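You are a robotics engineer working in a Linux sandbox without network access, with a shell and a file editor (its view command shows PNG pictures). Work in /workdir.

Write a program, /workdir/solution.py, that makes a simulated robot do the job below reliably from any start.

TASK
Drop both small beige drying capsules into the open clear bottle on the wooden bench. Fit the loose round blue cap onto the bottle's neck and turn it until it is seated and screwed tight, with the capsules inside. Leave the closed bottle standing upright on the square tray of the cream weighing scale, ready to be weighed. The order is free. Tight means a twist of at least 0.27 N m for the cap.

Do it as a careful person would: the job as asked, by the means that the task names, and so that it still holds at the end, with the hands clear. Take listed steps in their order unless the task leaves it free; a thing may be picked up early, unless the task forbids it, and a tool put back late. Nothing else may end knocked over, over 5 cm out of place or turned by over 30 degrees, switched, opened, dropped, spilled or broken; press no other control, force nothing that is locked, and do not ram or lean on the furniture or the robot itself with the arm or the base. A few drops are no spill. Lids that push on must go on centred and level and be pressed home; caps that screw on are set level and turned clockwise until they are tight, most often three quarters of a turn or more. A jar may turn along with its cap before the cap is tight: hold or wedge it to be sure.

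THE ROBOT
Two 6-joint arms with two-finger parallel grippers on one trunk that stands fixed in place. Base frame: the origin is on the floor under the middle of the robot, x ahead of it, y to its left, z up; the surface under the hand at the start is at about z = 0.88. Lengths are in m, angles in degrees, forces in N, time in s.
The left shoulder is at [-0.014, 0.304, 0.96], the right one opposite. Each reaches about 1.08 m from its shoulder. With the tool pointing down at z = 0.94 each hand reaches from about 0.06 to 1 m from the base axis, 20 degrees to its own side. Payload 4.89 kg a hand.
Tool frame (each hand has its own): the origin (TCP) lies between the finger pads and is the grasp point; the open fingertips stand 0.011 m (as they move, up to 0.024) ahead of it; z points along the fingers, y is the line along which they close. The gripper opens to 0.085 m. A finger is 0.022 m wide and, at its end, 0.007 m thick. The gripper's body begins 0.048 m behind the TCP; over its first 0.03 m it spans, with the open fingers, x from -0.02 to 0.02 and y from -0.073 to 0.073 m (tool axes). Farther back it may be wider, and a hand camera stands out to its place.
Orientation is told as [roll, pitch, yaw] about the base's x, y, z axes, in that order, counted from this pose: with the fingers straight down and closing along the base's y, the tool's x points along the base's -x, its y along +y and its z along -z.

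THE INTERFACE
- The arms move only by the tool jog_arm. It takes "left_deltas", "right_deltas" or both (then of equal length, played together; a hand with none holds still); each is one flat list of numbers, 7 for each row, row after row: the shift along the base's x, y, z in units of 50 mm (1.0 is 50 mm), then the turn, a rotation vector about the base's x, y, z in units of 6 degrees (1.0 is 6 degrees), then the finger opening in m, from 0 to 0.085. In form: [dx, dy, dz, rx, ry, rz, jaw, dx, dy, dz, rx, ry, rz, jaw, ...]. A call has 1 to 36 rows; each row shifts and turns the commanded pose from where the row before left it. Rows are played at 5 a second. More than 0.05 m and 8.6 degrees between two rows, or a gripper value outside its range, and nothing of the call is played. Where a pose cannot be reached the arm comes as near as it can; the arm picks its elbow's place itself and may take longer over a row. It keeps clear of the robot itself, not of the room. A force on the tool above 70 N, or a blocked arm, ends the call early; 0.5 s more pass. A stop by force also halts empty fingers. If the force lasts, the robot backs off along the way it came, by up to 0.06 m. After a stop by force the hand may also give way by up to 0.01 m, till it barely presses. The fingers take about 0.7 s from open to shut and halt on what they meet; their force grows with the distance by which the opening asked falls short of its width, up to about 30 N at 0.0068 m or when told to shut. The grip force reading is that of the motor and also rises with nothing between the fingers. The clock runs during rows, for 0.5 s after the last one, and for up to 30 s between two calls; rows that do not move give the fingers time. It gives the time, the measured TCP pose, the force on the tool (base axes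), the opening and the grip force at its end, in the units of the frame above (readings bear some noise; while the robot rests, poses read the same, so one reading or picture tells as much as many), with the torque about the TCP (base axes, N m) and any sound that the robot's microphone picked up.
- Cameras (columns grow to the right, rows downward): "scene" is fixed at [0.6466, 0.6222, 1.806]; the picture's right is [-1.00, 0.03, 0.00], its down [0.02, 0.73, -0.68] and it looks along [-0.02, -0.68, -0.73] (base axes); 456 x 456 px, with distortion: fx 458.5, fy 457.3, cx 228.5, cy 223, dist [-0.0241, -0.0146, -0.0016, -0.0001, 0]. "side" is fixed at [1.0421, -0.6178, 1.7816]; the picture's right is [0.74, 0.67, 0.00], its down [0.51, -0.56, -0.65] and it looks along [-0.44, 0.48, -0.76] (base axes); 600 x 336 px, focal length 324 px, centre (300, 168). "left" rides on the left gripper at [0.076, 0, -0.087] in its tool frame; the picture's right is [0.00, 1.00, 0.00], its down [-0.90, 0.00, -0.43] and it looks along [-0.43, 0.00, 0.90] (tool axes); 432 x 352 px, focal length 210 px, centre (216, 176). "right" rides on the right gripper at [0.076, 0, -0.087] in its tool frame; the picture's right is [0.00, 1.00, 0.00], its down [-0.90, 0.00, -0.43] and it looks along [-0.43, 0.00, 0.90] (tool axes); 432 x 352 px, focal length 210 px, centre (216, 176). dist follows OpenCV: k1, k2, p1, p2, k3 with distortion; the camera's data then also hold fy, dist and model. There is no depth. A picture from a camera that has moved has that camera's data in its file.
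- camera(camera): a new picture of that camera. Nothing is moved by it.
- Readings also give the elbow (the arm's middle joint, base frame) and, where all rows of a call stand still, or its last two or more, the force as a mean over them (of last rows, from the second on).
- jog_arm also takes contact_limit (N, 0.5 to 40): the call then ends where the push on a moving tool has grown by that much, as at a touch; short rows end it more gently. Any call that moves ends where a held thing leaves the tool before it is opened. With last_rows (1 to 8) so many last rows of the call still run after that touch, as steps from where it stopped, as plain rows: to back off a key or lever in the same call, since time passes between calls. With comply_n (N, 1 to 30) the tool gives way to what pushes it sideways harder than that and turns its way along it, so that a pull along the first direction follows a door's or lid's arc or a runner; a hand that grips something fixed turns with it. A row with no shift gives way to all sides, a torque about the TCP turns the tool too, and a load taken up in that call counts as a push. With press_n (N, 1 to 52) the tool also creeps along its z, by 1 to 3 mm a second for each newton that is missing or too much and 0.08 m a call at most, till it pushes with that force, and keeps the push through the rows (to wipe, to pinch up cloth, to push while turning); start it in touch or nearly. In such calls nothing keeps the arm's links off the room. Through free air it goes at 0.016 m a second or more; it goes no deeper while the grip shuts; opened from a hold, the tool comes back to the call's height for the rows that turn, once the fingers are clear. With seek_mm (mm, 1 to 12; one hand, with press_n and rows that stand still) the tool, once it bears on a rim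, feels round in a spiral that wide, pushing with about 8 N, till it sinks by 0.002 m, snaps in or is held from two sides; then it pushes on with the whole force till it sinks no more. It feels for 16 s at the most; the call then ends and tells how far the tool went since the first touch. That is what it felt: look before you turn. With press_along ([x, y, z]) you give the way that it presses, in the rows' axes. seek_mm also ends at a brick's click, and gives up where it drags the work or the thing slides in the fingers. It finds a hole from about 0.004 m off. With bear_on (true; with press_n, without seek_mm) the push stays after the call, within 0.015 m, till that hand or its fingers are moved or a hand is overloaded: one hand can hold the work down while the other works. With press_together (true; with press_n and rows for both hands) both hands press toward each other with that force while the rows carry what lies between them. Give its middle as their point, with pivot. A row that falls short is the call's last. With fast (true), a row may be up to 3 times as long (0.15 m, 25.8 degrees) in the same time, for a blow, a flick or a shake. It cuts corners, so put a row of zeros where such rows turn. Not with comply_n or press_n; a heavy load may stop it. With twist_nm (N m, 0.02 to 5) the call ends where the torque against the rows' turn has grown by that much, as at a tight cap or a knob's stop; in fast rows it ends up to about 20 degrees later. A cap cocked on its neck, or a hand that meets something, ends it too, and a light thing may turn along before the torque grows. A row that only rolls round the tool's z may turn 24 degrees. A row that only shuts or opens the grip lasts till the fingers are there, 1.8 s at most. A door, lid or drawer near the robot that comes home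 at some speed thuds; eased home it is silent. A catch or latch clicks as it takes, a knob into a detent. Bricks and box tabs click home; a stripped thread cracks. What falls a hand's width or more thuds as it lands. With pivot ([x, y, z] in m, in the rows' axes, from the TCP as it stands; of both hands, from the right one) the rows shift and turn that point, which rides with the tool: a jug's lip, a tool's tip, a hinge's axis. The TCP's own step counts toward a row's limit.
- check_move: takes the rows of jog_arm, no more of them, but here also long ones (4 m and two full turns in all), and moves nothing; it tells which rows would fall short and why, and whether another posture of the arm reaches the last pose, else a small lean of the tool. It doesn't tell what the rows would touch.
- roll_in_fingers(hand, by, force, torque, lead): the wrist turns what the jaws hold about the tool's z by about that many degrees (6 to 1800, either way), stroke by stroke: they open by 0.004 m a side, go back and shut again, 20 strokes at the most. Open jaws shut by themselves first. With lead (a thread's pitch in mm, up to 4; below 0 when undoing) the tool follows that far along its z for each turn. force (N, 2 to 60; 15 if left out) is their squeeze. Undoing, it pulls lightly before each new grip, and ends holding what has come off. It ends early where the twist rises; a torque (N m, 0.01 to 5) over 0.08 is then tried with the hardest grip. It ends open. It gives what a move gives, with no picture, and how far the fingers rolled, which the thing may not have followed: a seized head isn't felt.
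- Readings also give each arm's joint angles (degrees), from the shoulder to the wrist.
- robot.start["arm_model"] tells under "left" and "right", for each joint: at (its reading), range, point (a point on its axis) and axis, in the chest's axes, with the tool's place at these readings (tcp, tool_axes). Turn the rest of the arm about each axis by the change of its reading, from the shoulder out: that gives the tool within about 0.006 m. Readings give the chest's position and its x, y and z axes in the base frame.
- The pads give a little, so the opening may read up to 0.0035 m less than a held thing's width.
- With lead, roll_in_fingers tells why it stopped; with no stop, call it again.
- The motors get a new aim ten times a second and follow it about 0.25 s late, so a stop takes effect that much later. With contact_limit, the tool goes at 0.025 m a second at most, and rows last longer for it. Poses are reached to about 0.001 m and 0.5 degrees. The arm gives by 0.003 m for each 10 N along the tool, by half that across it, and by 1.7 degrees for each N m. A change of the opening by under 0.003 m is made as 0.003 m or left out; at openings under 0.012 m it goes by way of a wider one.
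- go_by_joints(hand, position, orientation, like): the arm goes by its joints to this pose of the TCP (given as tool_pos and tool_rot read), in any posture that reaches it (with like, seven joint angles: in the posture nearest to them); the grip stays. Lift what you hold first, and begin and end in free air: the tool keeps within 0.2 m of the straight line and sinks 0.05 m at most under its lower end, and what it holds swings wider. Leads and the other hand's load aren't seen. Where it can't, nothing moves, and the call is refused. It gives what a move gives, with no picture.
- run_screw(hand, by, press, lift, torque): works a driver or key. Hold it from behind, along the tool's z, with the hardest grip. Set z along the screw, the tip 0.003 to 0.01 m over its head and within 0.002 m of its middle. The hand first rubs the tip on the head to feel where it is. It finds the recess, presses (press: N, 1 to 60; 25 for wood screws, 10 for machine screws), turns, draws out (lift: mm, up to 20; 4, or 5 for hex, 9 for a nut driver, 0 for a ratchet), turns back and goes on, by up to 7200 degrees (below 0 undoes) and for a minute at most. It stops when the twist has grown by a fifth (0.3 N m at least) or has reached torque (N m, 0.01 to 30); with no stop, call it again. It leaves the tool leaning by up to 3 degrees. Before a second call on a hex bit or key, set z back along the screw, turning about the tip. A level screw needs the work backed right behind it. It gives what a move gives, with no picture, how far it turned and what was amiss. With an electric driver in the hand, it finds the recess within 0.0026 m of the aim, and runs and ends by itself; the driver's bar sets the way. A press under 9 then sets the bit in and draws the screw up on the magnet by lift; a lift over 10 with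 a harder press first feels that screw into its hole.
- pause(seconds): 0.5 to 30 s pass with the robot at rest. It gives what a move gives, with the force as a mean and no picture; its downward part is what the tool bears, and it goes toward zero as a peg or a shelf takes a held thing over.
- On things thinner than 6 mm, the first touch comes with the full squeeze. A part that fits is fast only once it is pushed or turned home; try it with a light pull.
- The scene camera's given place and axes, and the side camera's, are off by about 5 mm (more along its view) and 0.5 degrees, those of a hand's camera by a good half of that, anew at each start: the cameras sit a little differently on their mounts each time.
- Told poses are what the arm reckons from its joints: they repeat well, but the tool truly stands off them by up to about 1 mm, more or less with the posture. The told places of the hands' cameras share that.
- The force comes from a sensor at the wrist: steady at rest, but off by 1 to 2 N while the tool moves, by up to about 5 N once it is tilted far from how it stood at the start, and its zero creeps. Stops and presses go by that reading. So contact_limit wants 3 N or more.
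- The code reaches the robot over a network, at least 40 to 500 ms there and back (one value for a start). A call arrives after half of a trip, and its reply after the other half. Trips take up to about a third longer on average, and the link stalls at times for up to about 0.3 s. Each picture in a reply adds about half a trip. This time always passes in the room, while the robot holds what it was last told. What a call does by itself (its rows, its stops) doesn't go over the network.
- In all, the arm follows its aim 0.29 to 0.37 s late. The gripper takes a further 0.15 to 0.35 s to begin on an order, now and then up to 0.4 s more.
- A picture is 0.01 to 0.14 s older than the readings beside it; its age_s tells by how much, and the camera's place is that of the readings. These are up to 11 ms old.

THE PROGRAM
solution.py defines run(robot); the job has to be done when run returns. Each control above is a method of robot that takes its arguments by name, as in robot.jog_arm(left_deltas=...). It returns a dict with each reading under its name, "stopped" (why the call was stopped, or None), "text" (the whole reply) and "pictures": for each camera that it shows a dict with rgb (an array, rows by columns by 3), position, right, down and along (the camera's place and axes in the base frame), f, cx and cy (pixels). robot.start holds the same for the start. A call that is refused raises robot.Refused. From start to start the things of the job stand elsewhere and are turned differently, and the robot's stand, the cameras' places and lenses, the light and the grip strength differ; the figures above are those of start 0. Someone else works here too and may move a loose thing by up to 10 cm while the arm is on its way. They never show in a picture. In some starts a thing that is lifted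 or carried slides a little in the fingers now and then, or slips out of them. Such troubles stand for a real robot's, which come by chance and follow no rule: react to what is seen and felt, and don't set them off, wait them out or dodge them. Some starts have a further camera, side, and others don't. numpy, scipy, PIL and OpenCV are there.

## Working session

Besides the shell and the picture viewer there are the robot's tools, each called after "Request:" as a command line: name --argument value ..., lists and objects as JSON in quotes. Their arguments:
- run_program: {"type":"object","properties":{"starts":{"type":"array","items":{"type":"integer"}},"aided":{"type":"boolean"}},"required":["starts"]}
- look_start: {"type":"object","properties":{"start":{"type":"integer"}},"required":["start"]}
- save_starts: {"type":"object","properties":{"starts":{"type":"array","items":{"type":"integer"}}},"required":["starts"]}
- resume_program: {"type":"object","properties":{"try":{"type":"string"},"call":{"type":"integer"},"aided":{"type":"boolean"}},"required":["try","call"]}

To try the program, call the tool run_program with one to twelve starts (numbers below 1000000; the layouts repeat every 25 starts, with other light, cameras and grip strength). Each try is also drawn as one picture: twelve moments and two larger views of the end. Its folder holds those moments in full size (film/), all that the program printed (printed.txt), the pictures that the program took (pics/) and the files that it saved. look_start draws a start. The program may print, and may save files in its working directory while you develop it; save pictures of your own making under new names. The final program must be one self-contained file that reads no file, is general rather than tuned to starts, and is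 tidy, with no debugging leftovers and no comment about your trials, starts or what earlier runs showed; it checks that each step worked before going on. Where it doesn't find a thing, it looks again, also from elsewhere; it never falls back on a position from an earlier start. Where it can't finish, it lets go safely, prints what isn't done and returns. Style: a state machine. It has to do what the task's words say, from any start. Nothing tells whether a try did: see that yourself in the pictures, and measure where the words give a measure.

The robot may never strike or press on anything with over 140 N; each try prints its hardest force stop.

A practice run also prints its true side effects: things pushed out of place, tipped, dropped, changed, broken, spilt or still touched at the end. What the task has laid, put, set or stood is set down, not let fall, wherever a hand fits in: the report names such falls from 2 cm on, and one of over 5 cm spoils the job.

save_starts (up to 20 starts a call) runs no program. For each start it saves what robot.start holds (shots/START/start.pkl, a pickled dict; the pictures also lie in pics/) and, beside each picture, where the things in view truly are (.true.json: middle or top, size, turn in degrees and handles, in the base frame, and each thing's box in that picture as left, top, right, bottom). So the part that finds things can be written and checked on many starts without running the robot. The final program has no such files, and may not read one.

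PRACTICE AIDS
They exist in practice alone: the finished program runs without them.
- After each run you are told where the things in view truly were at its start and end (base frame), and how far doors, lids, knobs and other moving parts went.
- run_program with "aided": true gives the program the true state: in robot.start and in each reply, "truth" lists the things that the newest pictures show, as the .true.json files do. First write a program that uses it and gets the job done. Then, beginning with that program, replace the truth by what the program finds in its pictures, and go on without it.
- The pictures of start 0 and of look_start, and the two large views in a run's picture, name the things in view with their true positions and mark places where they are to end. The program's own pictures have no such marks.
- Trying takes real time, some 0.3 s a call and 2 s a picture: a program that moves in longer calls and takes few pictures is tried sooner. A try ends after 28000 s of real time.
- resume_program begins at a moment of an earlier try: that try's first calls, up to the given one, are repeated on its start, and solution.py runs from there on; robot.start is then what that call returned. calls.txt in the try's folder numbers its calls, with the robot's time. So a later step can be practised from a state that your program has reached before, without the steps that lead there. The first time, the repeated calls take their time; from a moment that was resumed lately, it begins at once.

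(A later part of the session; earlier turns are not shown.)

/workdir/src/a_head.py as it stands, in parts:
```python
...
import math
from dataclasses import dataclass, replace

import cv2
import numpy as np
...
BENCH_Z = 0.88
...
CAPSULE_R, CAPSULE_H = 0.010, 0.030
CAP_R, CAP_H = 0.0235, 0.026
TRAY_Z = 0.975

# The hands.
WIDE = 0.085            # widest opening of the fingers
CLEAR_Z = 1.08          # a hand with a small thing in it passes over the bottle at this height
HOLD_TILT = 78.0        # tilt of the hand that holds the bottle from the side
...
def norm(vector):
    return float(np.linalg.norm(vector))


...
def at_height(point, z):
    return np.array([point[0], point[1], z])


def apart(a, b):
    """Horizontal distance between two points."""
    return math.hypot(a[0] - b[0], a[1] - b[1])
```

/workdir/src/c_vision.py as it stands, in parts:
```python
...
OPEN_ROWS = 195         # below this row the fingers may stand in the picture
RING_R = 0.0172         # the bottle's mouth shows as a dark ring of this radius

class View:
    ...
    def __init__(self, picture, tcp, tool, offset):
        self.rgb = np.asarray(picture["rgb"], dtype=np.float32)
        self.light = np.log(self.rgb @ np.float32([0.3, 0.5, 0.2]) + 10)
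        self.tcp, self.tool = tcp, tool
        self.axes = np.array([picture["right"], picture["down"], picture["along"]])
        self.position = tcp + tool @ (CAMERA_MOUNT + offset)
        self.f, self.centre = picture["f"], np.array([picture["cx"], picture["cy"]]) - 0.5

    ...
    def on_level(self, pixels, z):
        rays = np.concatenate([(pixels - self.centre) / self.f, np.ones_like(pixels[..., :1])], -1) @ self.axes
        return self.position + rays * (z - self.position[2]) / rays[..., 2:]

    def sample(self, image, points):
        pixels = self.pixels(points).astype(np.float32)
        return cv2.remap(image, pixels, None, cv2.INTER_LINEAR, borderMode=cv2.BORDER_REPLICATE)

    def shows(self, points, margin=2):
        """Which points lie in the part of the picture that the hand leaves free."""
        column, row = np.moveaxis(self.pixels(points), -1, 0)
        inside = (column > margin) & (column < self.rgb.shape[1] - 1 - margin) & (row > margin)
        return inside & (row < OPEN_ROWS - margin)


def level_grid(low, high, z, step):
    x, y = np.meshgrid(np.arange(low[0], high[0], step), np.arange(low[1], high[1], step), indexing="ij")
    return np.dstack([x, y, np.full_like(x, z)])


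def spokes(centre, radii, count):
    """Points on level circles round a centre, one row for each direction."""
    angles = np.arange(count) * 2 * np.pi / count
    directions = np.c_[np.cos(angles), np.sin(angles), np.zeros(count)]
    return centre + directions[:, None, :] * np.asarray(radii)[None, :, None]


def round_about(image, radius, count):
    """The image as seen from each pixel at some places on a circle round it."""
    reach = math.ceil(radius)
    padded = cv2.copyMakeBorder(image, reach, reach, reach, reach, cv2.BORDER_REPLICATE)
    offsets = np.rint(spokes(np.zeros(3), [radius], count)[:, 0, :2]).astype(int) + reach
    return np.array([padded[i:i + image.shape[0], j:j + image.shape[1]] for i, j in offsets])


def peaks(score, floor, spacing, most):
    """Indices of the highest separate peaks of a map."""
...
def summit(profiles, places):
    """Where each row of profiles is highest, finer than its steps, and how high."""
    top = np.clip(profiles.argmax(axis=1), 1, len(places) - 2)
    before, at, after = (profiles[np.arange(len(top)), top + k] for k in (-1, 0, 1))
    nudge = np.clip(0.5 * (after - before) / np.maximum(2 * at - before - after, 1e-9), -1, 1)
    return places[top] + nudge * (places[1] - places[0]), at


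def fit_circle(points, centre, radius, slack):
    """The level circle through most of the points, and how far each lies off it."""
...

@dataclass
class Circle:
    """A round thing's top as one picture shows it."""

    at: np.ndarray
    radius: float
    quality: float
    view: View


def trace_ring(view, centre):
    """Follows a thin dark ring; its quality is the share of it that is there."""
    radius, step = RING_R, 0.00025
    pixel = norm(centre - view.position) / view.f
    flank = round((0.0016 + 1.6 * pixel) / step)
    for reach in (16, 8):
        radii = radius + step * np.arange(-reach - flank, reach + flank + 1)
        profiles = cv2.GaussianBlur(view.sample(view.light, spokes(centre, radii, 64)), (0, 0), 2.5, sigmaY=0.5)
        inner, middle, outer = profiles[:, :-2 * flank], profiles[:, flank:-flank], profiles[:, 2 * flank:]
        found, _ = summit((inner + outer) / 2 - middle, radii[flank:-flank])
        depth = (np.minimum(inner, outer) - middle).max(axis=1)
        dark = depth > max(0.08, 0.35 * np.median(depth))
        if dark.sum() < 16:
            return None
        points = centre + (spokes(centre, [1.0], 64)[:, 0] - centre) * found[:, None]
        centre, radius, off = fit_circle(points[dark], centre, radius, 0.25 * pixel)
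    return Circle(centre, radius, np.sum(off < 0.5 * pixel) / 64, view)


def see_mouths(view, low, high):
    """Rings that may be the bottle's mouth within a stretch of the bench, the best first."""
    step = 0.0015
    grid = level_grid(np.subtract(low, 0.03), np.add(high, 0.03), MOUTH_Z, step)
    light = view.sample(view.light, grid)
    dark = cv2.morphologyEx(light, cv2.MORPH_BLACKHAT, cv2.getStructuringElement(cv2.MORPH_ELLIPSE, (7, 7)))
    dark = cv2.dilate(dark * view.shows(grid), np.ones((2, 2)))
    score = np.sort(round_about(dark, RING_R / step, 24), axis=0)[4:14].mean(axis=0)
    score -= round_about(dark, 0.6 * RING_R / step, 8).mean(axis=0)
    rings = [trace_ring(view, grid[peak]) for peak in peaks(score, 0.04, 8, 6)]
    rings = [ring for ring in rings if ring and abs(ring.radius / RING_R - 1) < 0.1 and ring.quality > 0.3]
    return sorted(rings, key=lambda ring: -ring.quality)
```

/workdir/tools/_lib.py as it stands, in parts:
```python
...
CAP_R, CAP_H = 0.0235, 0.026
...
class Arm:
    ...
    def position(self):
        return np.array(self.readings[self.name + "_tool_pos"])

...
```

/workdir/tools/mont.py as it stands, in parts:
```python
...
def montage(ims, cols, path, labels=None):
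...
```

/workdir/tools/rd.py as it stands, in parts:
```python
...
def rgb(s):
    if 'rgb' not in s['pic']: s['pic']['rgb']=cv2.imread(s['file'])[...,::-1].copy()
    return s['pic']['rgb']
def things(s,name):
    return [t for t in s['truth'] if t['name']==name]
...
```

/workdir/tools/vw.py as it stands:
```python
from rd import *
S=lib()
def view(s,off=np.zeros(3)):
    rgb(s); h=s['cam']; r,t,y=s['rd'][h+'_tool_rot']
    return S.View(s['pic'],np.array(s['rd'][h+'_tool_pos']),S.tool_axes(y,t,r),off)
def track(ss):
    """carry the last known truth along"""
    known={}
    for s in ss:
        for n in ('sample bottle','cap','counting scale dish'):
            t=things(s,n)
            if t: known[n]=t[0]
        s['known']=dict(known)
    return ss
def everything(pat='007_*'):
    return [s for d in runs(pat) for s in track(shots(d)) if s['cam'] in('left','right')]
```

View /workdir/view/a.png

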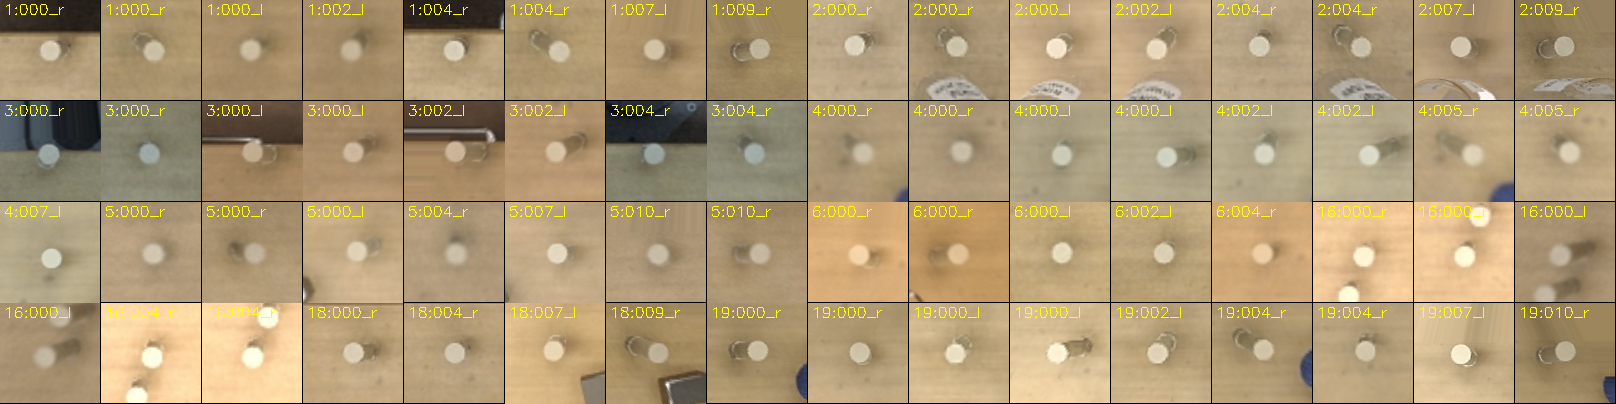

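```bash
cd /workdir && python3 - <<'E'
p='src/c_vision.py'; s=open(p).read()
s=s.replace('''RING_R = 0.0172 ''','''RING_R = 0.01705''')
s=s.replace('''        self.rgb = np.asarray(picture["rgb"], dtype=np.float32)
        self.light = np.log(self.rgb @ np.float32([0.3, 0.5, 0.2]) + 10)
''','''        self.rgb = np.asarray(picture["rgb"], dtype=np.float32)
        self.light = np.log(self.rgb @ np.float32([0.3, 0.5, 0.2]) + 10)
''')
s=s.replace('''        return inside & (row < OPEN_ROWS - margin)
''','''        return inside & (row < OPEN_ROWS - margin)

    @cached_property
    def shades(self):
        """How much lighter, paler (less yellow) and greener than the bench's wood each pixel is."""
        red, green, blue = cv2.split(np.log(cv2.GaussianBlur(self.rgb, (0, 0), 0.7) + 5))
        shades = np.dstack([(red + green + blue) / 3, blue - red, green - 0.6 * red - 0.4 * blue])
        bench = level_grid(WORK_LOW + 0.1, WORK_HIGH - 0.1, BENCH_Z, 0.004)
        seen = self.shows(bench)
        shades -= np.median(self.sample(shades, bench)[seen] if seen.sum() > 50 else shades[OPEN_ROWS // 2], axis=0)
        wood = np.all(np.abs(shades) < [0.5, 0.08, 0.035], axis=2).astype(np.float32)[..., None]
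        weight = cv2.GaussianBlur(wood, (0, 0), 18)[..., None]
        return shades - cv2.GaussianBlur(shades * wood, (0, 0), 18) / (weight + 0.02)
''')
s+='''

def beige(shades):
    light, pale, green = np.moveaxis(shades, -1, 0)
    return (light > -0.15) & (light < 0.55) & (pale > 0.10) & (pale < 0.40) & (np.abs(green) < 0.075)


def trace_disc(view, centre):
    """Follows the edge of a capsule's flat top; its quality is the share of the edge that is round."""
    radius, step = CAPSULE_R, 0.00025
    pixel = norm(centre - view.position) / view.f
    for reach in (20, 10):
        radii = radius + step * np.arange(-reach, reach + 1)
        profiles = cv2.GaussianBlur(view.sample(view.shades, spokes(centre, radii, 32)), (0, 0), 2.5, sigmaY=0.6)
        slope = np.gradient(profiles, axis=1)
        found, _ = summit(np.abs(slope[..., 0]) + 1.5 * np.abs(slope[..., 1]), radii)
        points = centre + (spokes(centre, [1.0], 32)[:, 0] - centre) * found[:, None]
        centre, radius, off = fit_circle(points, centre, radius, 0.3 * pixel)
    return Circle(centre, radius, np.mean(off < 0.0003 + 0.35 * pixel), view)


def see_capsules(view, low, high):
    """Capsules that stand within a stretch of the bench, the best first."""
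    step = 0.002
    grid = level_grid(np.subtract(low, 0.02), np.add(high, 0.02), BENCH_Z + CAPSULE_H, step)
    like = (beige(view.sample(view.shades, grid)) & view.shows(grid)).astype(np.float32)
    score = cv2.blur(like, (7, 7)) - round_about(like, 0.018 / step, 16).mean(axis=0)
    found = []
    for peak in peaks(score, 0.4, 8, 10):
        disc = trace_disc(view, grid[peak])
        top = view.sample(view.shades, spokes(disc.at, [0.0, 0.002, 0.004, 0.006], 12)).reshape(-1, 3)
        disc.top = top.mean(0), top.std(0)
        found.append(disc)
    return sorted(found, key=lambda disc: -disc.quality)
'''
open(p,'w').write(s)
p='src/a_head.py'; s=open(p).read()
s=s.replace('from dataclasses import dataclass, replace\n','from dataclasses import dataclass, replace\nfrom functools import cached_property\n')
s=s.replace('TRAY_Z = 0.975\n','TRAY_Z = 0.975\n\n# The part of the bench that the hands work on.\nWORK_LOW, WORK_HIGH = np.array([0.19, -0.50]), np.array([0.84, 0.40])\n')
open(p,'w').write(s)
E
cat > /tmp/t5.py <<'E'
import sys,time; sys.path.insert(0,'/workdir/tools')
from vw import *
import collections
tp=[];fp=[];miss=[]
E=everything()
caps=collections.defaultdict(list)
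for s in E:
    for t in things(s,'desiccant capsule'):
        if t['centre'][2]<0.9 and all(S.apart(t['centre'],o)>0.005 for o in caps[s['run']]): caps[s['run']].append(t['centre'])
t0=time.time();n=0
for s in E:
    if s['tag'] not in('start','survey','bottle look','capsule look','calib','capsule near','after drop','cap look','tray','watch'): continue
    v=view(s); ds=S.see_capsules(v,S.WORK_LOW,S.WORK_HIGH); n+=1
    b=s['known'].get('sample bottle',{'centre':[9,9,9]})['centre']
    for t in things(s,'desiccant capsule'):
        c=S.at_height(t['centre'],0.91)
        if t['centre'][2]>0.9 or S.apart(c,b)<0.04 or not v.shows(c,8): continue
        if not any(S.apart(d.at,c)<0.015 for d in ds): miss.append((s['name'],s['tag'],c))
    for d in ds:
        ang=np.degrees(np.arctan2(S.apart(d.at,v.position),v.position[2]-0.91))
        row=(d.quality,d.radius*1000,*d.top[0],*d.top[1],ang,s['name'],s['tag'],d)
        if S.apart(d.at,b)<0.04: continue
        (tp if any(S.apart(d.at,c)<0.015 for c in caps[s['run']]) else fp).append(row)
print((time.time()-t0)/n,len(tp),len(fp),miss)
names='q r L pale green sL sp sg ang'.split()
A=np.array([r[:9] for r in tp]); B=np.array([r[:9] for r in fp])
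for k,n in enumerate(names): print(n,np.percentile(A[:,k],[0,1,5,50,95,99,100]).round(3),np.percentile(B[:,k],[0,5,50,95,100]).round(3))
ok=lambda r: r[0]>0.55 and 8.3<r[1]<11.8 and r[5]<0.045 and -0.1<r[2]<0.5 and 0.11<r[3]<0.36 and abs(r[4])<0.075
print('tp fail',[(r[9],np.round(r[:9],2).tolist()) for r in tp if not ok(r)])
bad=[r for r in fp if ok(r)]
print('fp pass',[(r[9],np.round(r[:9],2).tolist()) for r in bad])
ims=[];ls=[]
for r in [r for r in tp if not ok(r)][:24]+bad[:24]:
    d=r[-1]; G=S.level_grid(d.at[:2]-0.04,d.at[:2]+0.04,0.91,0.0007); ims.append(d.view.sample(d.view.rgb,G).clip(0,255).astype(np.uint8)); ls.append(r[9]+('+' if r in tp else '-'))
if ims: montage(ims,12,'/workdir/view/a.png',ls)
E
python3 /tmp/t5.py
```

```text
0.09109777962719953 206 1399 []
q [0.375 0.689 0.945 1.    1.    1.    1.   ] [0.375 0.562 0.719 0.938 1.   ]
r [ 9.87   9.911  9.997 10.285 10.684 12.139 12.627] [ 4.918  5.561  8.319 12.701 14.952]
L [-0.128  0.08   0.163  0.248  0.314  0.328  0.334] [-0.962 -0.198  0.06   0.32   0.533]
pale [0.129 0.157 0.166 0.198 0.299 0.331 0.397] [-0.075  0.141  0.297  0.377  0.412]
green [-0.023 -0.013 -0.01  -0.003  0.037  0.052  0.054] [-0.056 -0.027 -0.013 -0.002  0.06 ]
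sL [0.001 0.002 0.003 0.006 0.029 0.1   0.144] [0.003 0.012 0.111 0.395 0.679]
sp [0.001 0.002 0.002 0.004 0.007 0.06  0.091] [0.001 0.003 0.047 0.117 0.226]
sg [0.001 0.001 0.001 0.002 0.004 0.005 0.007] [0.001 0.002 0.004 0.012 0.03 ]
ang [ 3.328  4.932  5.93  20.294 41.813 44.811 48.3  ] [ 1.837 16.318 36.246 49.588 57.946]
tp fail [('1:027_r', [0.69, 10.31, 0.05, 0.13, -0.01, 0.14, 0.09, 0.01, 18.28]), ('2:100_l', [0.56, 11.87, -0.13, 0.35, -0.01, 0.04, 0.06, 0.0, 29.17]), ('3:000_l', [0.78, 12.15, 0.3, 0.23, -0.0, 0.01, 0.01, 0.0, 31.73]), ('3:031_r', [1.0, 9.98, 0.23, 0.2, -0.0, 0.05, 0.0, 0.0, 29.63]), ('3:080_l', [0.72, 12.63, 0.17, 0.4, -0.02, 0.1, 0.01, 0.0, 35.55]), ('16:031_r', [0.38, 12.34, 0.14, 0.17, 0.0, 0.11, 0.06, 0.0, 28.37])]
fp pass [('1:009_r', [0.91, 10.42, 0.02, 0.21, -0.02, 0.03, 0.01, 0.01, 47.73]), ('1:013_r', [0.75, 10.87, 0.12, 0.3, -0.02, 0.02, 0.01, 0.01, 27.48]), ('1:013_r', [0.72, 8.68, 0.01, 0.27, -0.01, 0.03, 0.03, 0.0, 30.69]), ('1:013_r', [0.69, 9.28, 0.05, 0.3, -0.01, 0.04, 0.01, 0.01, 27.84]), ('1:013_r', [0.66, 10.61, 0.01, 0.28, 0.02, 0.02, 0.01, 0.01, 30.57]), ('1:048_r', [0.69, 10.69, 0.2, 0.25, -0.01, 0.03, 0.02, 0.01, 38.43]), ('1:098_l', [0.66, 10.04, -0.0, 0.35, -0.02, 0.01, 0.01, 0.0, 29.29]), ('2:007_l', [0.94, 10.08, 0.01, 0.21, -0.01, 0.03, 0.06, 0.01, 51.97]), ('2:009_r', [0.84, 9.58, 0.03, 0.27, -0.01, 0.02, 0.01, 0.0, 34.68]), ('2:009_r', [0.72, 10.1, -0.09, 0.35, -0.02, 0.03, 0.01, 0.03, 30.85]), ('2:009_r', [0.72, 10.03, -0.1, 0.34, -0.02, 0.03, 0.01, 0.02, 32.47]), ('2:009_r', [0.69, 9.53, -0.01, 0.24, -0.01, 0.02, 0.02, 0.0, 35.45]), ('2:013_r', [0.69, 8.47, -0.0, 0.24, -0.01, 0.03, 0.03, 0.0, 30.33]), ('2:013_r', [0.69, 9.18, 0.08, 0.28, -0.01, 0.03, 0.02, 0.01, 27.36]), ('2:013_r', [0.66, 11.09, 0.09, 0.27, -0.02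, 0.02, 0.01, 0.01, 27.13]), ('2:013_r', [0.59, 10.73, 0.06, 0.28, 0.02, 0.04, 0.01, 0.01, 25.97]), ('2:013_r', [0.59, 10.73, 0.05, 0.3, 0.02, 0.03, 0.01, 0.01, 28.31]), ('2:048_r', [0.81, 10.76, 0.26, 0.31, -0.0, 0.04, 0.01, 0.0, 50.43]), ('2:054_r', [0.56, 9.06, -0.02, 0.13, -0.01, 0.02, 0.01, 0.01, 45.86]), ('2:071_r', [0.75, 10.12, 0.14, 0.12, 0.01, 0.02, 0.01, 0.01, 51.87]), ('2:081_l', [0.59, 11.57, 0.09, 0.35, -0.01, 0.02, 0.0, 0.0, 24.42]), ('2:095_l', [0.56, 10.13, -0.06, 0.31, -0.01, 0.01, 0.0, 0.0, 28.49]), ('2:097_l', [0.84, 9.98, 0.16, 0.35, -0.03, 0.03, 0.02, 0.0, 48.93]), ('2:097_l', [0.69, 9.23, 0.16, 0.36, -0.03, 0.03, 0.01, 0.0, 50.3]), ('3:013_r', [0.69, 8.89, 0.01, 0.26, -0.02, 0.03, 0.03, 0.01, 30.95]), ('3:013_r', [0.66, 11.35, 0.02, 0.29, 0.03, 0.03, 0.01, 0.01, 30.79]), ('3:046_r', [0.69, 10.31, 0.05, 0.22, -0.0, 0.03, 0.02, 0.01, 45.38]), ('3:093_l', [0.69, 9.22, 0.01, 0.34, -0.02, 0.01, 0.0, 0.0, 22.93]), ('3:093_l', [0.66, 9.78, 0.04, 0.34, -0.02, 0.02, 0.0, 0.0, 26.92]), ('3:093_l', [0.66, 10.64, 0.08, 0.18, -0.01, 0.04, 0.06, 0.01, 40.38]), ('4:014_r', [0.88, 8.67, 0.09, 0.15, -0.02, 0.02, 0.03, 0.0, 45.76]), ('4:014_r', [0.81, 10.54, 0.1, 0.28, 0.03, 0.03, 0.01, 0.01, 26.48]), ('4:018_r', [0.69, 10.27, 0.17, 0.21, -0.01, 0.03, 0.02, 0.0, 34.24]), ('4:018_r', [0.56, 8.34, 0.12, 0.22, -0.02, 0.04, 0.03, 0.0, 29.8]), ('4:018_r', [0.56, 11.31, 0.21, 0.24, -0.01, 0.03, 0.01, 0.0, 29.6]), ('4:029_r', [0.69, 8.58, -0.08, 0.18, -0.01, 0.01, 0.11, 0.0, 27.03]), ('4:052_r', [0.78, 9.56, 0.27, 0.29, -0.01, 0.04, 0.01, 0.0, 25.47]), ('4:052_r', [0.62, 10.56, 0.27, 0.26, -0.01, 0.02, 0.01, 0.0, 31.35]), ('4:052_r', [0.59, 11.62, 0.27, 0.26, -0.01, 0.02, 0.01, 0.0, 34.19]), ('4:074_r', [0.62, 8.85, 0.28, 0.3, -0.01, 0.03, 0.01, 0.0, 25.35]), ('4:074_r', [0.59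, 10.12, 0.24, 0.25, -0.01, 0.03, 0.01, 0.0, 28.85]), ('4:074_r', [0.56, 11.12, 0.16, 0.22, -0.02, 0.03, 0.03, 0.0, 21.54]), ('4:087_l', [0.78, 11.79, 0.03, 0.18, -0.01, 0.03, 0.01, 0.0, 30.72]), ('4:087_l', [0.75, 9.1, 0.08, 0.16, -0.01, 0.03, 0.02, 0.0, 21.63]), ('4:100_l', [0.78, 8.31, -0.05, 0.21, -0.01, 0.04, 0.01, 0.0, 47.68]), ('4:100_l', [0.75, 11.33, -0.04, 0.2, -0.01, 0.04, 0.01, 0.0, 48.37]), ('4:100_l', [0.56, 11.33, -0.03, 0.32, -0.02, 0.01, 0.0, 0.0, 26.57]), ('5:000_r', [0.75, 11.23, -0.09, 0.34, -0.01, 0.03, 0.01, 0.0, 30.32]), ('5:007_l', [0.91, 11.27, 0.03, 0.23, -0.01, 0.03, 0.04, 0.01, 48.76]), ('5:014_r', [0.84, 10.67, 0.0, 0.26, 0.02, 0.03, 0.02, 0.01, 30.68]), ('5:014_r', [0.75, 9.66, 0.08, 0.27, -0.01, 0.04, 0.01, 0.0, 28.27]), ('5:014_r', [0.59, 9.27, 0.03, 0.23, -0.01, 0.03, 0.02, 0.0, 30.91]), ('5:018_r', [0.78, 8.49, -0.01, 0.12, -0.01, 0.02, 0.01, 0.0, 21.53]), ('5:070_r', [0.72, 10.9, 0.15, 0.34, -0.01, 0.0, 0.0, 0.0, 41.03]), ('5:080_l', [0.59, 11.31, 0.08, 0.33, -0.01, 0.04, 0.0, 0.0, 33.61]), ('5:080_l', [0.56, 11.78, 0.25, 0.34, -0.0, 0.01, 0.0, 0.0, 41.73]), ('5:093_l', [0.59, 11.4, 0.24, 0.35, -0.02, 0.02, 0.0, 0.0, 32.18]), ('5:098_l', [0.69, 10.34, 0.14, 0.36, -0.02, 0.04, 0.0, 0.0, 41.22]), ('6:000_r', [0.75, 9.82, 0.06, 0.11, -0.02, 0.01, 0.03, 0.0, 28.64]), ('6:007_l', [0.88, 8.87, -0.0, 0.22, -0.01, 0.02, 0.05, 0.01, 49.95]), ('6:007_l', [0.66, 10.52, -0.05, 0.33, -0.03, 0.03, 0.02, 0.01, 38.73]), ('6:009_r', [0.84, 11.71, -0.06, 0.27, 0.02, 0.03, 0.02, 0.01, 36.42]), ('6:009_r', [0.78, 10.01, -0.04, 0.25, -0.01, 0.02, 0.02, 0.0, 31.1]), ('6:009_r', [0.72, 10.7, 0.01, 0.34, -0.02, 0.03, 0.01, 0.01, 28.72]), ('6:013_r', [0.91, 11.0, -0.07, 0.36, -0.02, 0.03, 0.01, 0.0, 52.33]), ('6:013_r', [0.91, 11.64, 0.01, 0.25, -0.02, 0.02, 0.01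, 0.0, 31.55]), ('6:013_r', [0.81, 11.06, -0.05, 0.36, -0.02, 0.04, 0.01, 0.0, 48.19]), ('6:013_r', [0.66, 11.63, 0.04, 0.29, 0.02, 0.03, 0.01, 0.01, 26.73]), ('6:017_r', [0.69, 10.32, -0.03, 0.16, -0.02, 0.03, 0.04, 0.0, 19.74]), ('6:048_r', [0.75, 10.51, -0.05, 0.16, -0.01, 0.02, 0.01, 0.0, 34.74]), ('6:078_l', [0.62, 9.46, -0.03, 0.13, -0.01, 0.04, 0.02, 0.0, 20.74]), ('6:081_l', [0.72, 8.55, -0.04, 0.13, -0.01, 0.03, 0.02, 0.0, 21.06]), ('6:091_l', [0.84, 9.28, 0.16, 0.36, -0.02, 0.04, 0.01, 0.0, 43.83]), ('6:091_l', [0.66, 9.03, -0.09, 0.35, -0.02, 0.02, 0.01, 0.01, 30.14]), ('6:094_l', [0.69, 10.56, -0.04, 0.33, -0.02, 0.01, 0.0, 0.0, 26.03]), ('16:002_l', [0.88, 10.04, -0.07, 0.17, -0.01, 0.03, 0.03, 0.0, 39.6]), ('16:004_r', [0.91, 9.38, -0.07, 0.14, -0.02, 0.03, 0.02, 0.0, 37.1]), ('16:004_r', [0.84, 11.21, -0.08, 0.15, -0.02, 0.04, 0.02, 0.0, 35.69]), ('16:009_r', [0.88, 11.42, 0.09, 0.13, 0.04, 0.02, 0.02, 0.01, 47.2]), ('16:009_r', [0.75, 8.33, -0.09, 0.34, -0.02, 0.02, 0.01, 0.01, 35.58]), ('16:013_r', [0.88, 10.44, 0.1, 0.29, -0.02, 0.02, 0.01, 0.0, 28.01]), ('16:013_r', [0.78, 10.65, 0.01, 0.29, 0.02, 0.03, 0.01, 0.01, 31.29]), ('16:017_r', [0.62, 10.87, -0.01, 0.25, -0.03, 0.04, 0.05, 0.01, 20.49]), ('16:019_r', [0.84, 8.97, -0.04, 0.19, -0.02, 0.03, 0.06, 0.0, 50.56]), ('16:019_r', [0.66, 10.5, -0.04, 0.25, -0.02, 0.04, 0.02, 0.0, 49.23]), ('16:022_r', [0.62, 9.22, -0.02, 0.14, -0.01, 0.03, 0.12, 0.01, 31.39]), ('16:094_l', [0.59, 9.99, -0.07, 0.34, -0.03, 0.01, 0.01, 0.0, 25.71]), ('16:096_l', [0.69, 8.3, 0.02, 0.3, -0.02, 0.04, 0.04, 0.01, 46.12]), ('18:009_r', [0.84, 9.95, 0.08, 0.32, -0.02, 0.02, 0.01, 0.0, 35.1]), ('18:009_r', [0.72, 9.44, 0.02, 0.28, -0.02, 0.03, 0.02, 0.0, 35.79]), ('18:013_r', [0.72, 10.37, 0.04, 0.31, 0.02, 0.04, 0.02, 0.01, 30.67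]), ('18:013_r', [0.69, 9.44, 0.1, 0.32, -0.02, 0.04, 0.01, 0.0, 27.69]), ('18:013_r', [0.66, 10.28, 0.05, 0.3, -0.02, 0.03, 0.01, 0.0, 30.91]), ('18:013_r', [0.59, 10.76, 0.09, 0.31, 0.03, 0.04, 0.02, 0.01, 26.52]), ('18:013_r', [0.56, 9.88, 0.14, 0.31, -0.02, 0.03, 0.01, 0.0, 27.19]), ('18:017_r', [0.66, 10.37, -0.04, 0.13, -0.02, 0.04, 0.02, 0.0, 21.08]), ('18:055_l', [0.81, 10.51, -0.09, 0.18, -0.03, 0.04, 0.02, 0.0, 43.71]), ('18:055_l', [0.75, 8.52, 0.24, 0.27, -0.01, 0.03, 0.01, 0.0, 47.36]), ('18:055_l', [0.62, 10.65, -0.03, 0.21, -0.01, 0.04, 0.01, 0.0, 47.15]), ('18:060_l', [0.66, 9.79, 0.08, 0.13, 0.01, 0.03, 0.01, 0.0, 45.26]), ('18:060_l', [0.59, 9.16, 0.09, 0.14, 0.0, 0.02, 0.02, 0.0, 43.86]), ('19:004_r', [0.84, 9.44, -0.02, 0.17, -0.02, 0.03, 0.02, 0.0, 41.28]), ('19:010_r', [0.88, 11.46, -0.07, 0.33, -0.02, 0.03, 0.01, 0.01, 29.03]), ('19:010_r', [0.78, 9.3, -0.01, 0.25, -0.01, 0.04, 0.01, 0.0, 34.76]), ('19:010_r', [0.78, 9.69, 0.03, 0.27, -0.02, 0.02, 0.01, 0.0, 34.99]), ('19:010_r', [0.75, 10.58, -0.08, 0.34, -0.02, 0.02, 0.01, 0.02, 24.89]), ('19:010_r', [0.69, 9.81, -0.09, 0.34, -0.02, 0.02, 0.02, 0.03, 27.53]), ('19:014_r', [0.78, 9.93, 0.04, 0.25, -0.01, 0.03, 0.01, 0.0, 30.91]), ('19:014_r', [0.75, 9.37, 0.09, 0.28, -0.02, 0.03, 0.02, 0.0, 27.67]), ('19:014_r', [0.75, 10.62, 0.07, 0.28, 0.02, 0.03, 0.01, 0.01, 26.85]), ('19:014_r', [0.72, 10.88, 0.12, 0.27, -0.02, 0.02, 0.01, 0.0, 27.49]), ('19:014_r', [0.59, 10.74, 0.02, 0.29, 0.02, 0.04, 0.02, 0.01, 30.48]), ('19:014_r', [0.59, 10.6, 0.05, 0.28, 0.02, 0.02, 0.01, 0.01, 27.54]), ('19:088_l', [0.81, 9.79, 0.3, 0.35, -0.0, 0.02, 0.0, 0.0, 40.47]), ('19:101_l', [0.69, 8.92, -0.02, 0.15, -0.01, 0.04, 0.13, 0.01, 44.31]), ('19:103_l', [0.75, 9.15, -0.06, 0.32, -0.02, 0.01, 0.01, 0.0, 34.93]), ('21:010_r',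 [0.91, 10.06, 0.03, 0.28, -0.01, 0.03, 0.01, 0.0, 35.81]), ('21:014_r', [0.91, 8.37, -0.03, 0.2, -0.02, 0.04, 0.03, 0.0, 50.77]), ('21:014_r', [0.81, 9.17, 0.06, 0.19, -0.02, 0.01, 0.02, 0.0, 48.67]), ('21:014_r', [0.78, 9.05, 0.04, 0.26, -0.01, 0.03, 0.02, 0.0, 30.73]), ('21:014_r', [0.69, 11.61, 0.05, 0.29, 0.02, 0.03, 0.01, 0.0, 30.8]), ('21:018_r', [0.56, 11.47, 0.12, 0.17, -0.02, 0.03, 0.04, 0.0, 28.86]), ('21:052_r', [0.72, 10.4, 0.18, 0.16, -0.02, 0.03, 0.04, 0.0, 22.34]), ('21:052_r', [0.56, 11.48, 0.2, 0.27, -0.01, 0.03, 0.02, 0.0, 29.46]), ('21:076_r', [0.69, 10.14, 0.19, 0.17, -0.02, 0.03, 0.04, 0.0, 22.09]), ('21:076_r', [0.66, 10.46, 0.01, 0.12, -0.02, 0.04, 0.02, 0.0, 21.08]), ('21:076_r', [0.59, 8.69, 0.18, 0.26, -0.01, 0.03, 0.02, 0.0, 29.01]), ('21:076_r', [0.59, 10.09, 0.09, 0.14, -0.02, 0.04, 0.06, 0.01, 24.17]), ('21:089_l', [0.62, 8.62, -0.07, 0.28, -0.02, 0.02, 0.01, 0.0, 14.4]), ('21:099_l', [0.75, 8.49, 0.13, 0.36, -0.02, 0.04, 0.04, 0.0, 49.96]), ('21:102_l', [0.81, 11.15, 0.19, 0.27, -0.02, 0.03, 0.03, 0.0, 45.7]), ('21:102_l', [0.78, 11.1, 0.15, 0.29, -0.03, 0.02, 0.03, 0.0, 46.27]), ('21:104_l', [0.84, 8.86, 0.11, 0.34, -0.02, 0.01, 0.02, 0.0, 35.95]), ('21:104_l', [0.62, 11.44, 0.03, 0.35, -0.02, 0.02, 0.0, 0.0, 34.22]), ('21:107_l', [0.75, 8.32, 0.35, 0.32, -0.01, 0.04, 0.03, 0.0, 44.12]), ('21:107_l', [0.66, 9.2, 0.32, 0.31, -0.02, 0.03, 0.03, 0.0, 42.92]), ('22:002_l', [0.78, 9.08, -0.0, 0.2, -0.02, 0.03, 0.03, 0.0, 26.64]), ('22:007_l', [0.94, 9.79, 0.03, 0.24, -0.01, 0.03, 0.05, 0.01, 51.57]), ('22:009_r', [0.88, 9.6, 0.03, 0.27, -0.02, 0.03, 0.02, 0.0, 35.66]), ('22:009_r', [0.81, 10.89, 0.08, 0.29, -0.02, 0.03, 0.01, 0.0, 35.05]), ('22:009_r', [0.78, 9.57, 0.06, 0.3, -0.02, 0.03, 0.01, 0.0, 34.75]), ('22:013_r', [0.72, 9.57, 0.11, 0.3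, -0.01, 0.04, 0.01, 0.0, 27.24]), ('22:013_r', [0.69, 10.77, 0.06, 0.31, 0.02, 0.03, 0.01, 0.01, 30.02]), ('22:013_r', [0.62, 9.13, 0.05, 0.26, -0.01, 0.03, 0.03, 0.0, 30.23]), ('22:013_r', [0.59, 11.07, 0.11, 0.3, 0.03, 0.03, 0.01, 0.01, 25.59]), ('22:025_r', [0.72, 9.92, 0.3, 0.34, -0.01, 0.01, 0.0, 0.0, 51.09]), ('22:072_r', [0.84, 8.47, 0.13, 0.3, -0.03, 0.03, 0.06, 0.01, 14.31]), ('22:098_l', [0.75, 11.15, -0.09, 0.32, -0.01, 0.01, 0.0, 0.0, 27.38]), ('22:100_l', [0.78, 10.76, -0.08, 0.35, -0.02, 0.01, 0.0, 0.0, 35.39]), ('23:010_r', [1.0, 10.51, 0.34, 0.3, -0.01, 0.03, 0.01, 0.0, 37.69]), ('23:010_r', [0.88, 10.59, 0.05, 0.25, -0.01, 0.02, 0.02, 0.0, 33.46]), ('23:010_r', [0.84, 10.94, 0.39, 0.33, -0.01, 0.03, 0.01, 0.0, 37.54]), ('23:014_r', [0.97, 10.37, -0.05, 0.36, -0.02, 0.04, 0.0, 0.0, 48.82]), ('23:014_r', [0.81, 9.07, 0.07, 0.25, -0.01, 0.02, 0.02, 0.0, 31.05]), ('23:014_r', [0.59, 10.63, 0.03, 0.29, 0.02, 0.04, 0.02, 0.01, 31.22]), ('23:020_r', [0.88, 9.48, -0.02, 0.21, -0.01, 0.04, 0.01, 0.0, 41.74]), ('23:020_r', [0.78, 10.62, -0.08, 0.13, -0.01, 0.04, 0.01, 0.0, 43.57]), ('23:020_r', [0.78, 8.8, -0.09, 0.12, -0.01, 0.04, 0.01, 0.0, 41.7]), ('23:026_r', [0.81, 11.69, -0.06, 0.13, -0.01, 0.04, 0.02, 0.0, 41.67])]
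```

View /workdir/view/a.png

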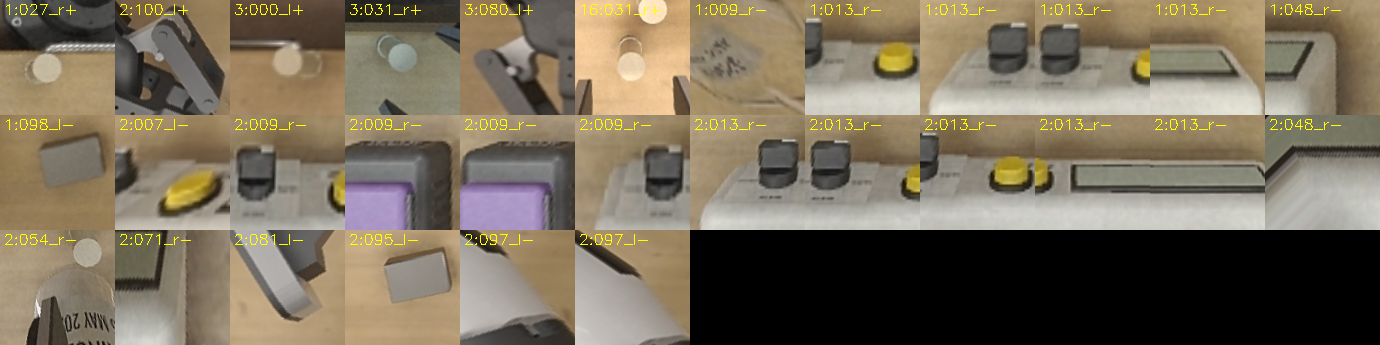

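```bash
cd /workdir && python3 - <<'E'
p='src/c_vision.py'; s=open(p).read()
s=s[:s.index('def beige(shades)')]
s=s.replace('''        wood = np.all(np.abs(shades) < [0.5, 0.08, 0.035], axis=2).astype(np.float32)[..., None]
''','''        wood = wooden(shades).astype(np.float32)[..., None]
''')
s+='''def wooden(shades):
    return np.all(np.abs(shades) < [0.5, 0.085, 0.035], axis=-1)


def beige(shades):
    light, pale, green = np.moveaxis(shades, -1, 0)
    return (light > -0.15) & (light < 0.55) & (pale > 0.10) & (pale < 0.36) & (np.abs(green) < 0.075)


def trace_disc(view, centre):
    """Follows the edge of a capsule's flat top; its quality is the share of it that is round and sharp."""
    radius, step = CAPSULE_R, 0.00025
    pixel = norm(centre - view.position) / view.f
    brightness = view.shades @ np.float32([1.0, 1.2, 0.0])
    for reach in (24, 14, 8):
        radii = CAPSULE_R + step * np.arange(-reach, reach + 1)
        profiles = cv2.GaussianBlur(view.sample(brightness, spokes(centre, radii, 32)), (0, 0), 2.5, sigmaY=0.6)
        found, _ = summit(-np.gradient(profiles, axis=1), radii)
        points = centre + (spokes(centre, [1.0], 32)[:, 0] - centre) * found[:, None]
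        centre, radius, off = fit_circle(points, centre, CAPSULE_R, 0.3 * pixel)
    inside, outside = view.sample(brightness, spokes(centre, [0.6 * radius, radius + 0.001 + 1.5 * pixel], 32)).T
    return Circle(centre, radius, np.mean((off < 0.0003 + 0.35 * pixel) & (inside - outside > 0.1)), view)


def beige_spots(view, low, high):
    """Places in a stretch of the bench that have a capsule's colour and about its size."""
    step = 0.002
    grid = level_grid(np.subtract(low, 0.02), np.add(high, 0.02), BENCH_Z + CAPSULE_H, step)
    shades = view.sample(view.shades, grid)
    like = (beige(shades) & view.shows(grid)).astype(np.float32)
    score = cv2.blur(like, (7, 7)) - round_about(like, 0.020 / step, 16).mean(axis=0)
    score *= round_about(wooden(shades).astype(np.float32), 0.024 / step, 16).mean(axis=0) > 0.3
    return [grid[peak] for peak in peaks(score, 0.45, 8, 10)]


def see_capsules(view, low, high):
    """Capsules that stand within a stretch of the bench, the best first."""
    found = []
    for spot in beige_spots(view, low, high):
        disc = trace_disc(view, spot)
        top = view.sample(view.shades, spokes(disc.at, [0.0, 0.002, 0.004, 0.006], 12)).reshape(-1, 3)
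        disc.top = top.mean(0), top.std(0)
        found.append(disc)
    return sorted(found, key=lambda disc: -disc.quality)
'''
open(p,'w').write(s)
s=open('/tmp/t5.py').read()
s=s.replace("r[0]>0.55 and 8.3<r[1]<11.8 and r[5]<0.045 and -0.1<r[2]<0.5","r[0]>0.65 and 9<r[1]<11.5 and r[5]<0.06 and r[6]<0.02 and -0.1<r[2]<0.5")
s=s.replace("for r in tp if not ok(r)])\n","for r in tp if not ok(r)][:8])\n").replace("for r in bad])","for r in bad][:10],len(bad))")
open('/tmp/t5.py','w').write(s)
E
python3 /tmp/t5.py
```

```text
0.10651171295731156 203 1084 []
q [0.844 0.938 1.    1.    1.    1.    1.   ] [0.    0.25  0.594 0.875 1.   ]
r [ 9.866  9.904  9.976 10.207 10.476 10.596 10.623] [ 8.097  8.793  9.355 11.083 11.662]
L [0.082 0.099 0.168 0.248 0.317 0.331 0.335] [-1.317 -0.132  0.068  0.334  0.536]
pale [0.157 0.157 0.166 0.199 0.293 0.322 0.33 ] [-0.02   0.126  0.275  0.349  0.407]
green [-0.014 -0.013 -0.01  -0.003  0.037  0.052  0.054] [-0.061 -0.024 -0.012  0.02   0.055]
sL [0.001 0.002 0.003 0.006 0.025 0.039 0.045] [0.003 0.013 0.088 0.254 0.577]
sp [0.001 0.002 0.002 0.004 0.007 0.009 0.011] [0.002 0.005 0.049 0.101 0.153]
sg [0.001 0.001 0.001 0.002 0.004 0.004 0.006] [0.001 0.002 0.004 0.011 0.034]
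ang [ 3.331  4.93   5.907 19.949 41.819 44.812 48.301] [ 2.598 17.953 35.416 48.473 58.43 ]
tp fail []
fp pass [('2:013_r', [0.69, 9.98, 0.07, 0.28, 0.02, 0.04, 0.01, 0.01, 25.95]), ('2:081_l', [0.66, 10.73, 0.09, 0.35, -0.01, 0.02, 0.0, 0.0, 24.37]), ('2:092_l', [0.69, 9.28, 0.03, 0.34, -0.02, 0.03, 0.01, 0.0, 43.67]), ('3:000_l', [0.72, 10.67, -0.09, 0.33, -0.02, 0.01, 0.0, 0.0, 29.84]), ('3:007_l', [0.75, 10.89, -0.05, 0.36, -0.02, 0.02, 0.0, 0.0, 8.19]), ('3:013_r', [0.66, 10.8, 0.08, 0.31, 0.03, 0.05, 0.01, 0.01, 26.9]), ('3:067_r', [0.69, 10.6, 0.07, 0.23, -0.0, 0.06, 0.01, 0.01, 45.53]), ('4:007_l', [0.69, 10.62, -0.08, 0.31, -0.01, 0.01, 0.01, 0.0, 30.5]), ('4:010_r', [0.66, 9.74, 0.09, 0.11, -0.02, 0.03, 0.01, 0.0, 50.74]), ('4:087_l', [0.75, 9.58, 0.13, 0.34, -0.01, 0.06, 0.0, 0.0, 32.52])] 36
```

View /workdir/view/a.png

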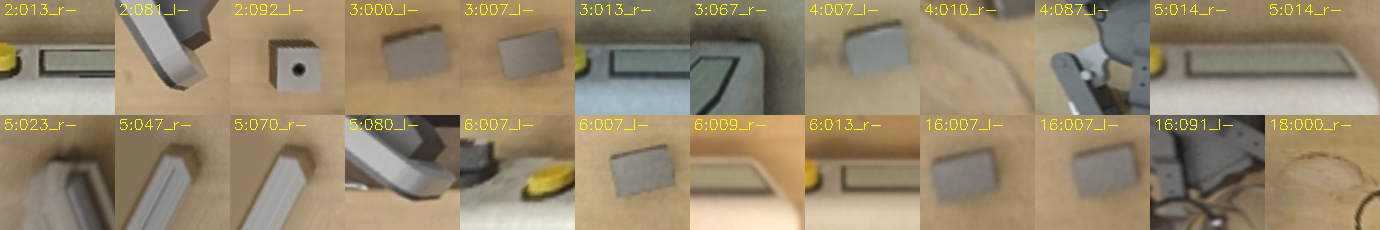

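```bash
cd /workdir && python3 - <<'E'
p='src/c_vision.py'; s=open(p).read()
s=s.replace('''        disc.top = top.mean(0), top.std(0)
        found.append(disc)
''','''        (light, pale, _), unevenness = top.mean(axis=0), top.std(axis=0)
        sized = disc.quality > 0.8 and 0.94 < disc.radius / CAPSULE_R < 1.12
        if sized and light > -0.02 and 0.12 < pale < 0.35 and np.all(unevenness < [0.06, 0.02, 0.02]):
            found.append(disc)
''')
s+='''

@dataclass
class Drum:
    """A cylinder as fitted to its outline in a picture; misfit is in m."""

    at: np.ndarray
    axis: np.ndarray
    misfit: float
    view: View


OUTWARD = spokes(np.zeros(3), [1.0], 48)[:, 0, :2]


def drum_outline(view, centre, axis, radius, height):
    """The outermost pixel of a cylinder in each of the directions OUTWARD."""
    across = np.cross(axis, np.eye(3)[np.abs(axis).argmin()])
    across /= norm(across)
    rim = spokes(np.zeros(3), [radius], 96)[:, 0, :2] @ np.array([across, np.cross(axis, across)])
    pixels = view.pixels(centre + np.vstack([rim + axis * height / 2, rim - axis * height / 2]))
    return pixels[(OUTWARD @ pixels.T).argmax(axis=1)]


def fit_drum(view, contrast, blob, place, guess, size):
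    """Fits a cylinder to a blob's pixels, then to the edge of a map that is higher on it than round it.

    place turns the free numbers (all in m) into the cylinder's centre and axis.
    """
    def outline(free):
        return drum_outline(view, *place(free), *size)

    def misses(free):
        return (np.sum(outline(free) * OUTWARD, axis=1) - extent)[usable]

    def inside(pixels):
        return np.all((pixels > 3) & (pixels < np.array(contrast.shape[::-1]) - 4), axis=1)

    outermost = blob[(OUTWARD @ blob.T).argmax(axis=1)]
    extent, usable = np.sum(outermost * OUTWARD, axis=1) + 0.5, inside(outermost)
    free, steps = np.array(guess, dtype=float), np.arange(-3, 3.1, 0.25)
    for stage in range(3):
        if usable.sum() < 20:
            return None
        free = least_squares(misses, free, loss="soft_l1" if stage == 0 else "cauchy", f_scale=0.4, x_scale=0.01).x
        if stage < 2:
            edge = outline(free)
            across = (edge[:, None] + OUTWARD[:, None] * steps[:, None]).astype(np.float32)
            profiles = cv2.remap(contrast, across, None, cv2.INTER_LINEAR, borderMode=cv2.BORDER_REPLICATE)
            extent = np.sum(edge * OUTWARD, axis=1) + summit(-np.gradient(profiles, axis=1), steps)[0]
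            usable = inside(edge)
    centre, axis = place(free)
    extent, usable = np.sum(outermost * OUTWARD, axis=1) + 0.5, inside(outermost)
    return Drum(centre, axis, np.mean(np.abs(misses(free))) * norm(centre - view.position) / view.f, view)


def blobs(mask, least):
    """The pixels (column, row) of each patch of a mask, the largest first."""
    mask = cv2.morphologyEx(mask.astype(np.uint8), cv2.MORPH_OPEN, np.ones((3, 3), np.uint8))
    count, labels, stats, _ = cv2.connectedComponentsWithStats(mask, connectivity=4)
    large = sorted((i for i in range(1, count) if stats[i, 4] >= least), key=lambda i: -stats[i, 4])
    return [np.argwhere(labels == i)[:, ::-1].astype(float) for i in large[:8]]


def blue_blobs(view):
    light, pale, green = np.moveaxis(view.shades, -1, 0)
    return blobs((pale > 0.62) & (np.abs(green) < 0.12) & (light > -1.3), 60)


def fit_cap(view, blob, place, guess):
    blueness = cv2.GaussianBlur(view.rgb[..., 2] - view.rgb[..., 0], (0, 0), 0.8)
    return fit_drum(view, blueness, blob, place, guess, (CAP_R, CAP_H))
'''
open(p,'w').write(s)
E
cat > /tmp/t6.py <<'E'
import sys,time; sys.path.insert(0,'/workdir/tools')
from vw import *
import collections
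E=everything(); tp=collections.defaultdict(list); fp=[]; miss=[]
t0=time.time();n=0
for s in E:
    if s['tag'] not in('start','survey','bottle look','calib','cap look','cap near'): continue
    if 'cap' not in s['known']: continue
    v=view(s); c=np.array(s['known']['cap']['centre']); hit=False; n+=1
    for b in S.blue_blobs(v):
        g=v.on_level(b.mean(0),0.893)
        if not (np.all(g[:2]>S.WORK_LOW) and np.all(g[:2]<S.WORK_HIGH)): continue
        d=S.fit_cap(v,b,lambda f:(S.at_height(f,0.893),S.UP),g[:2])
        if d is None: continue
        if S.apart(d.at,c)<0.02:
            hit=True
            if v.shows(c,10): tp[s['tag']].append((d.misfit*1000,S.apart(d.at,c)*1000,s['name']))
        else: fp.append((round(d.misfit*1000,2),s['name'],d.at.round(2).tolist()))
    if not hit and v.shows(c,10): miss.append(s['name'])
print((time.time()-t0)/n,miss)
for k,v in tp.items(): print(k,len(v),np.percentile([x[0] for x in v],[0,50,90,100]).round(2),np.percentile([x[1] for x in v],[0,50,90,100]).round(1),max(v)[2])
print(len(fp),sorted(fp)[:6])
E
python3 /tmp/t6.py; sed -i 's/row=(d.quality.*/row=(d.quality,0,0,0,0,0,0,0,ang,s["name"],s["tag"],d)/; /^names=/,$d' /tmp/t5.py; echo "print([(r[9],r[0],r[-1].at.round(2)) for r in fp][:10])" >> /tmp/t5.py; python3 /tmp/t5.py
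```

```text
0.04497674159231903 []
start 20 [0.83 2.12 3.12 3.58] [1.1 3.5 4.5 6.6] 6:000_r
survey 27 [0.39 2.44 4.05 8.36] [0.9 3.3 5.  8.7] 6:004_r
bottle look 4 [1.23 1.64 1.74 1.74] [2.3 3.8 5.6 6.2] 1:017_r
cap look 11 [0.92 1.28 2.13 2.19] [1.5 2.9 3.9 4. ] 5:093_l
calib 35 [0.25 1.21 2.38 2.83] [0.6 2.3 4.4 8.4] 21:029_r
cap near 11 [0.36 1.43 2.2  2.48] [0.5 2.5 4.1 4.3] 5:104_l
7 [(np.float64(7.55), '3:093_l', [0.23, -0.21, 0.89]), (np.float64(10.68), '1:098_l', [0.36, -0.2, 0.89]), (np.float64(10.71), '3:090_l', [0.28, -0.2, 0.89]), (np.float64(11.03), '21:104_l', [0.51, -0.18, 0.89]), (np.float64(11.4), '3:024_r', [0.4, 0.13, 0.89]), (np.float64(21.09), '1:027_r', [0.43, 0.22, 0.89])]
0.09480244406947383 203 1 []
[('5:014_r', np.float64(0.8125), array([ 0.76, -0.1 ,  0.91]))]
```

```bash
cd /workdir && cat > /tmp/t7.py <<'E'
import sys,time; sys.path.insert(0,'/workdir/tools')
from vw import *
E=everything(); ims=[];ls=[]
def draw(v,b,d,k=3):
    o=S.drum_outline(v,d.at,d.axis,S.CAP_R,S.CAP_H); c=o.mean(0); h=max(12,np.abs(o-c).max()*1.3); k=100/h
    M=np.array([[k,0,100-k*c[0]],[0,k,100-k*c[1]]])
    im=cv2.warpAffine(v.rgb,M,(200,200)).clip(0,255).astype(np.uint8)
    for p in b[(S.OUTWARD@b.T).argmax(1)]: cv2.circle(im,tuple(np.rint(M@np.r_[p,1]).astype(int)),1,(0,255,0),-1)
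    for p in o: cv2.circle(im,tuple(np.rint(M@np.r_[p,1]).astype(int)),1,(255,0,0),-1)
    return im
for tag in ('survey','cap near','neck look','capped'):
  k=0
  for s in E:
    if s['tag']!=tag or k>=8: continue
    v=view(s); bs=S.blue_blobs(v)
    if not bs: continue
    c=np.array(s['known']['cap']['centre'])
    if tag in('survey',) and (not v.shows(c,10) or s['name'][-1]!='l' or s['name'][-3]!='2'): continue
    b=min(bs,key=lambda b:np.linalg.norm(b.mean(0)-v.pixels(c)))
    if tag in('survey','cap near'): d=S.fit_cap(v,b,lambda f:(S.at_height(f,0.893),S.UP),c[:2])
    else: d=S.fit_cap(v,b,lambda f:(f,S.UP),c)
    if d is None: continue
    k+=1; ims.append(draw(v,b,d)); ls.append(s['name']+' %.1f'%(d.misfit*1000))
    if tag in('neck look','capped'): print(s['name'],(v.tool.T@(d.at-c)*1000).round(1),end='; ')
montage(ims,8,'/workdir/view/a.png',ls)
E
python3 /tmp/t7.py
```

```text
1:114_l [-0.6 -1.7 -0. ]; 2:111_l [ 2.1 -2.4 -1.4]; 4:116_l [-5.9 -0.5  6.8]; 5:112_l [-2.  -0.4  5.8]; 6:110_l [-3.6  0.9  8.2]; 16:110_l [-0.4  0.9 -5.6]; 18:110_l [ 1.6 -0.6  2.6]; 19:117_l [-1.2 -3.9  2.5]; 1:154_r [ 0.9  0.1 -1.7]; 2:152_r [ 2.1 -1.  -1.9]; 4:152_r [-1.8  6.9  6.4]; 5:152_r [-0.6  0.   1.7]; 6:149_r [-1.1 -0.7  4.4]; 16:153_r [-2.5  2.6  1.6]; 18:150_r [-1.8  0.6 -0.8]; 19:154_r [0.2 1.  3.7]; 
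```

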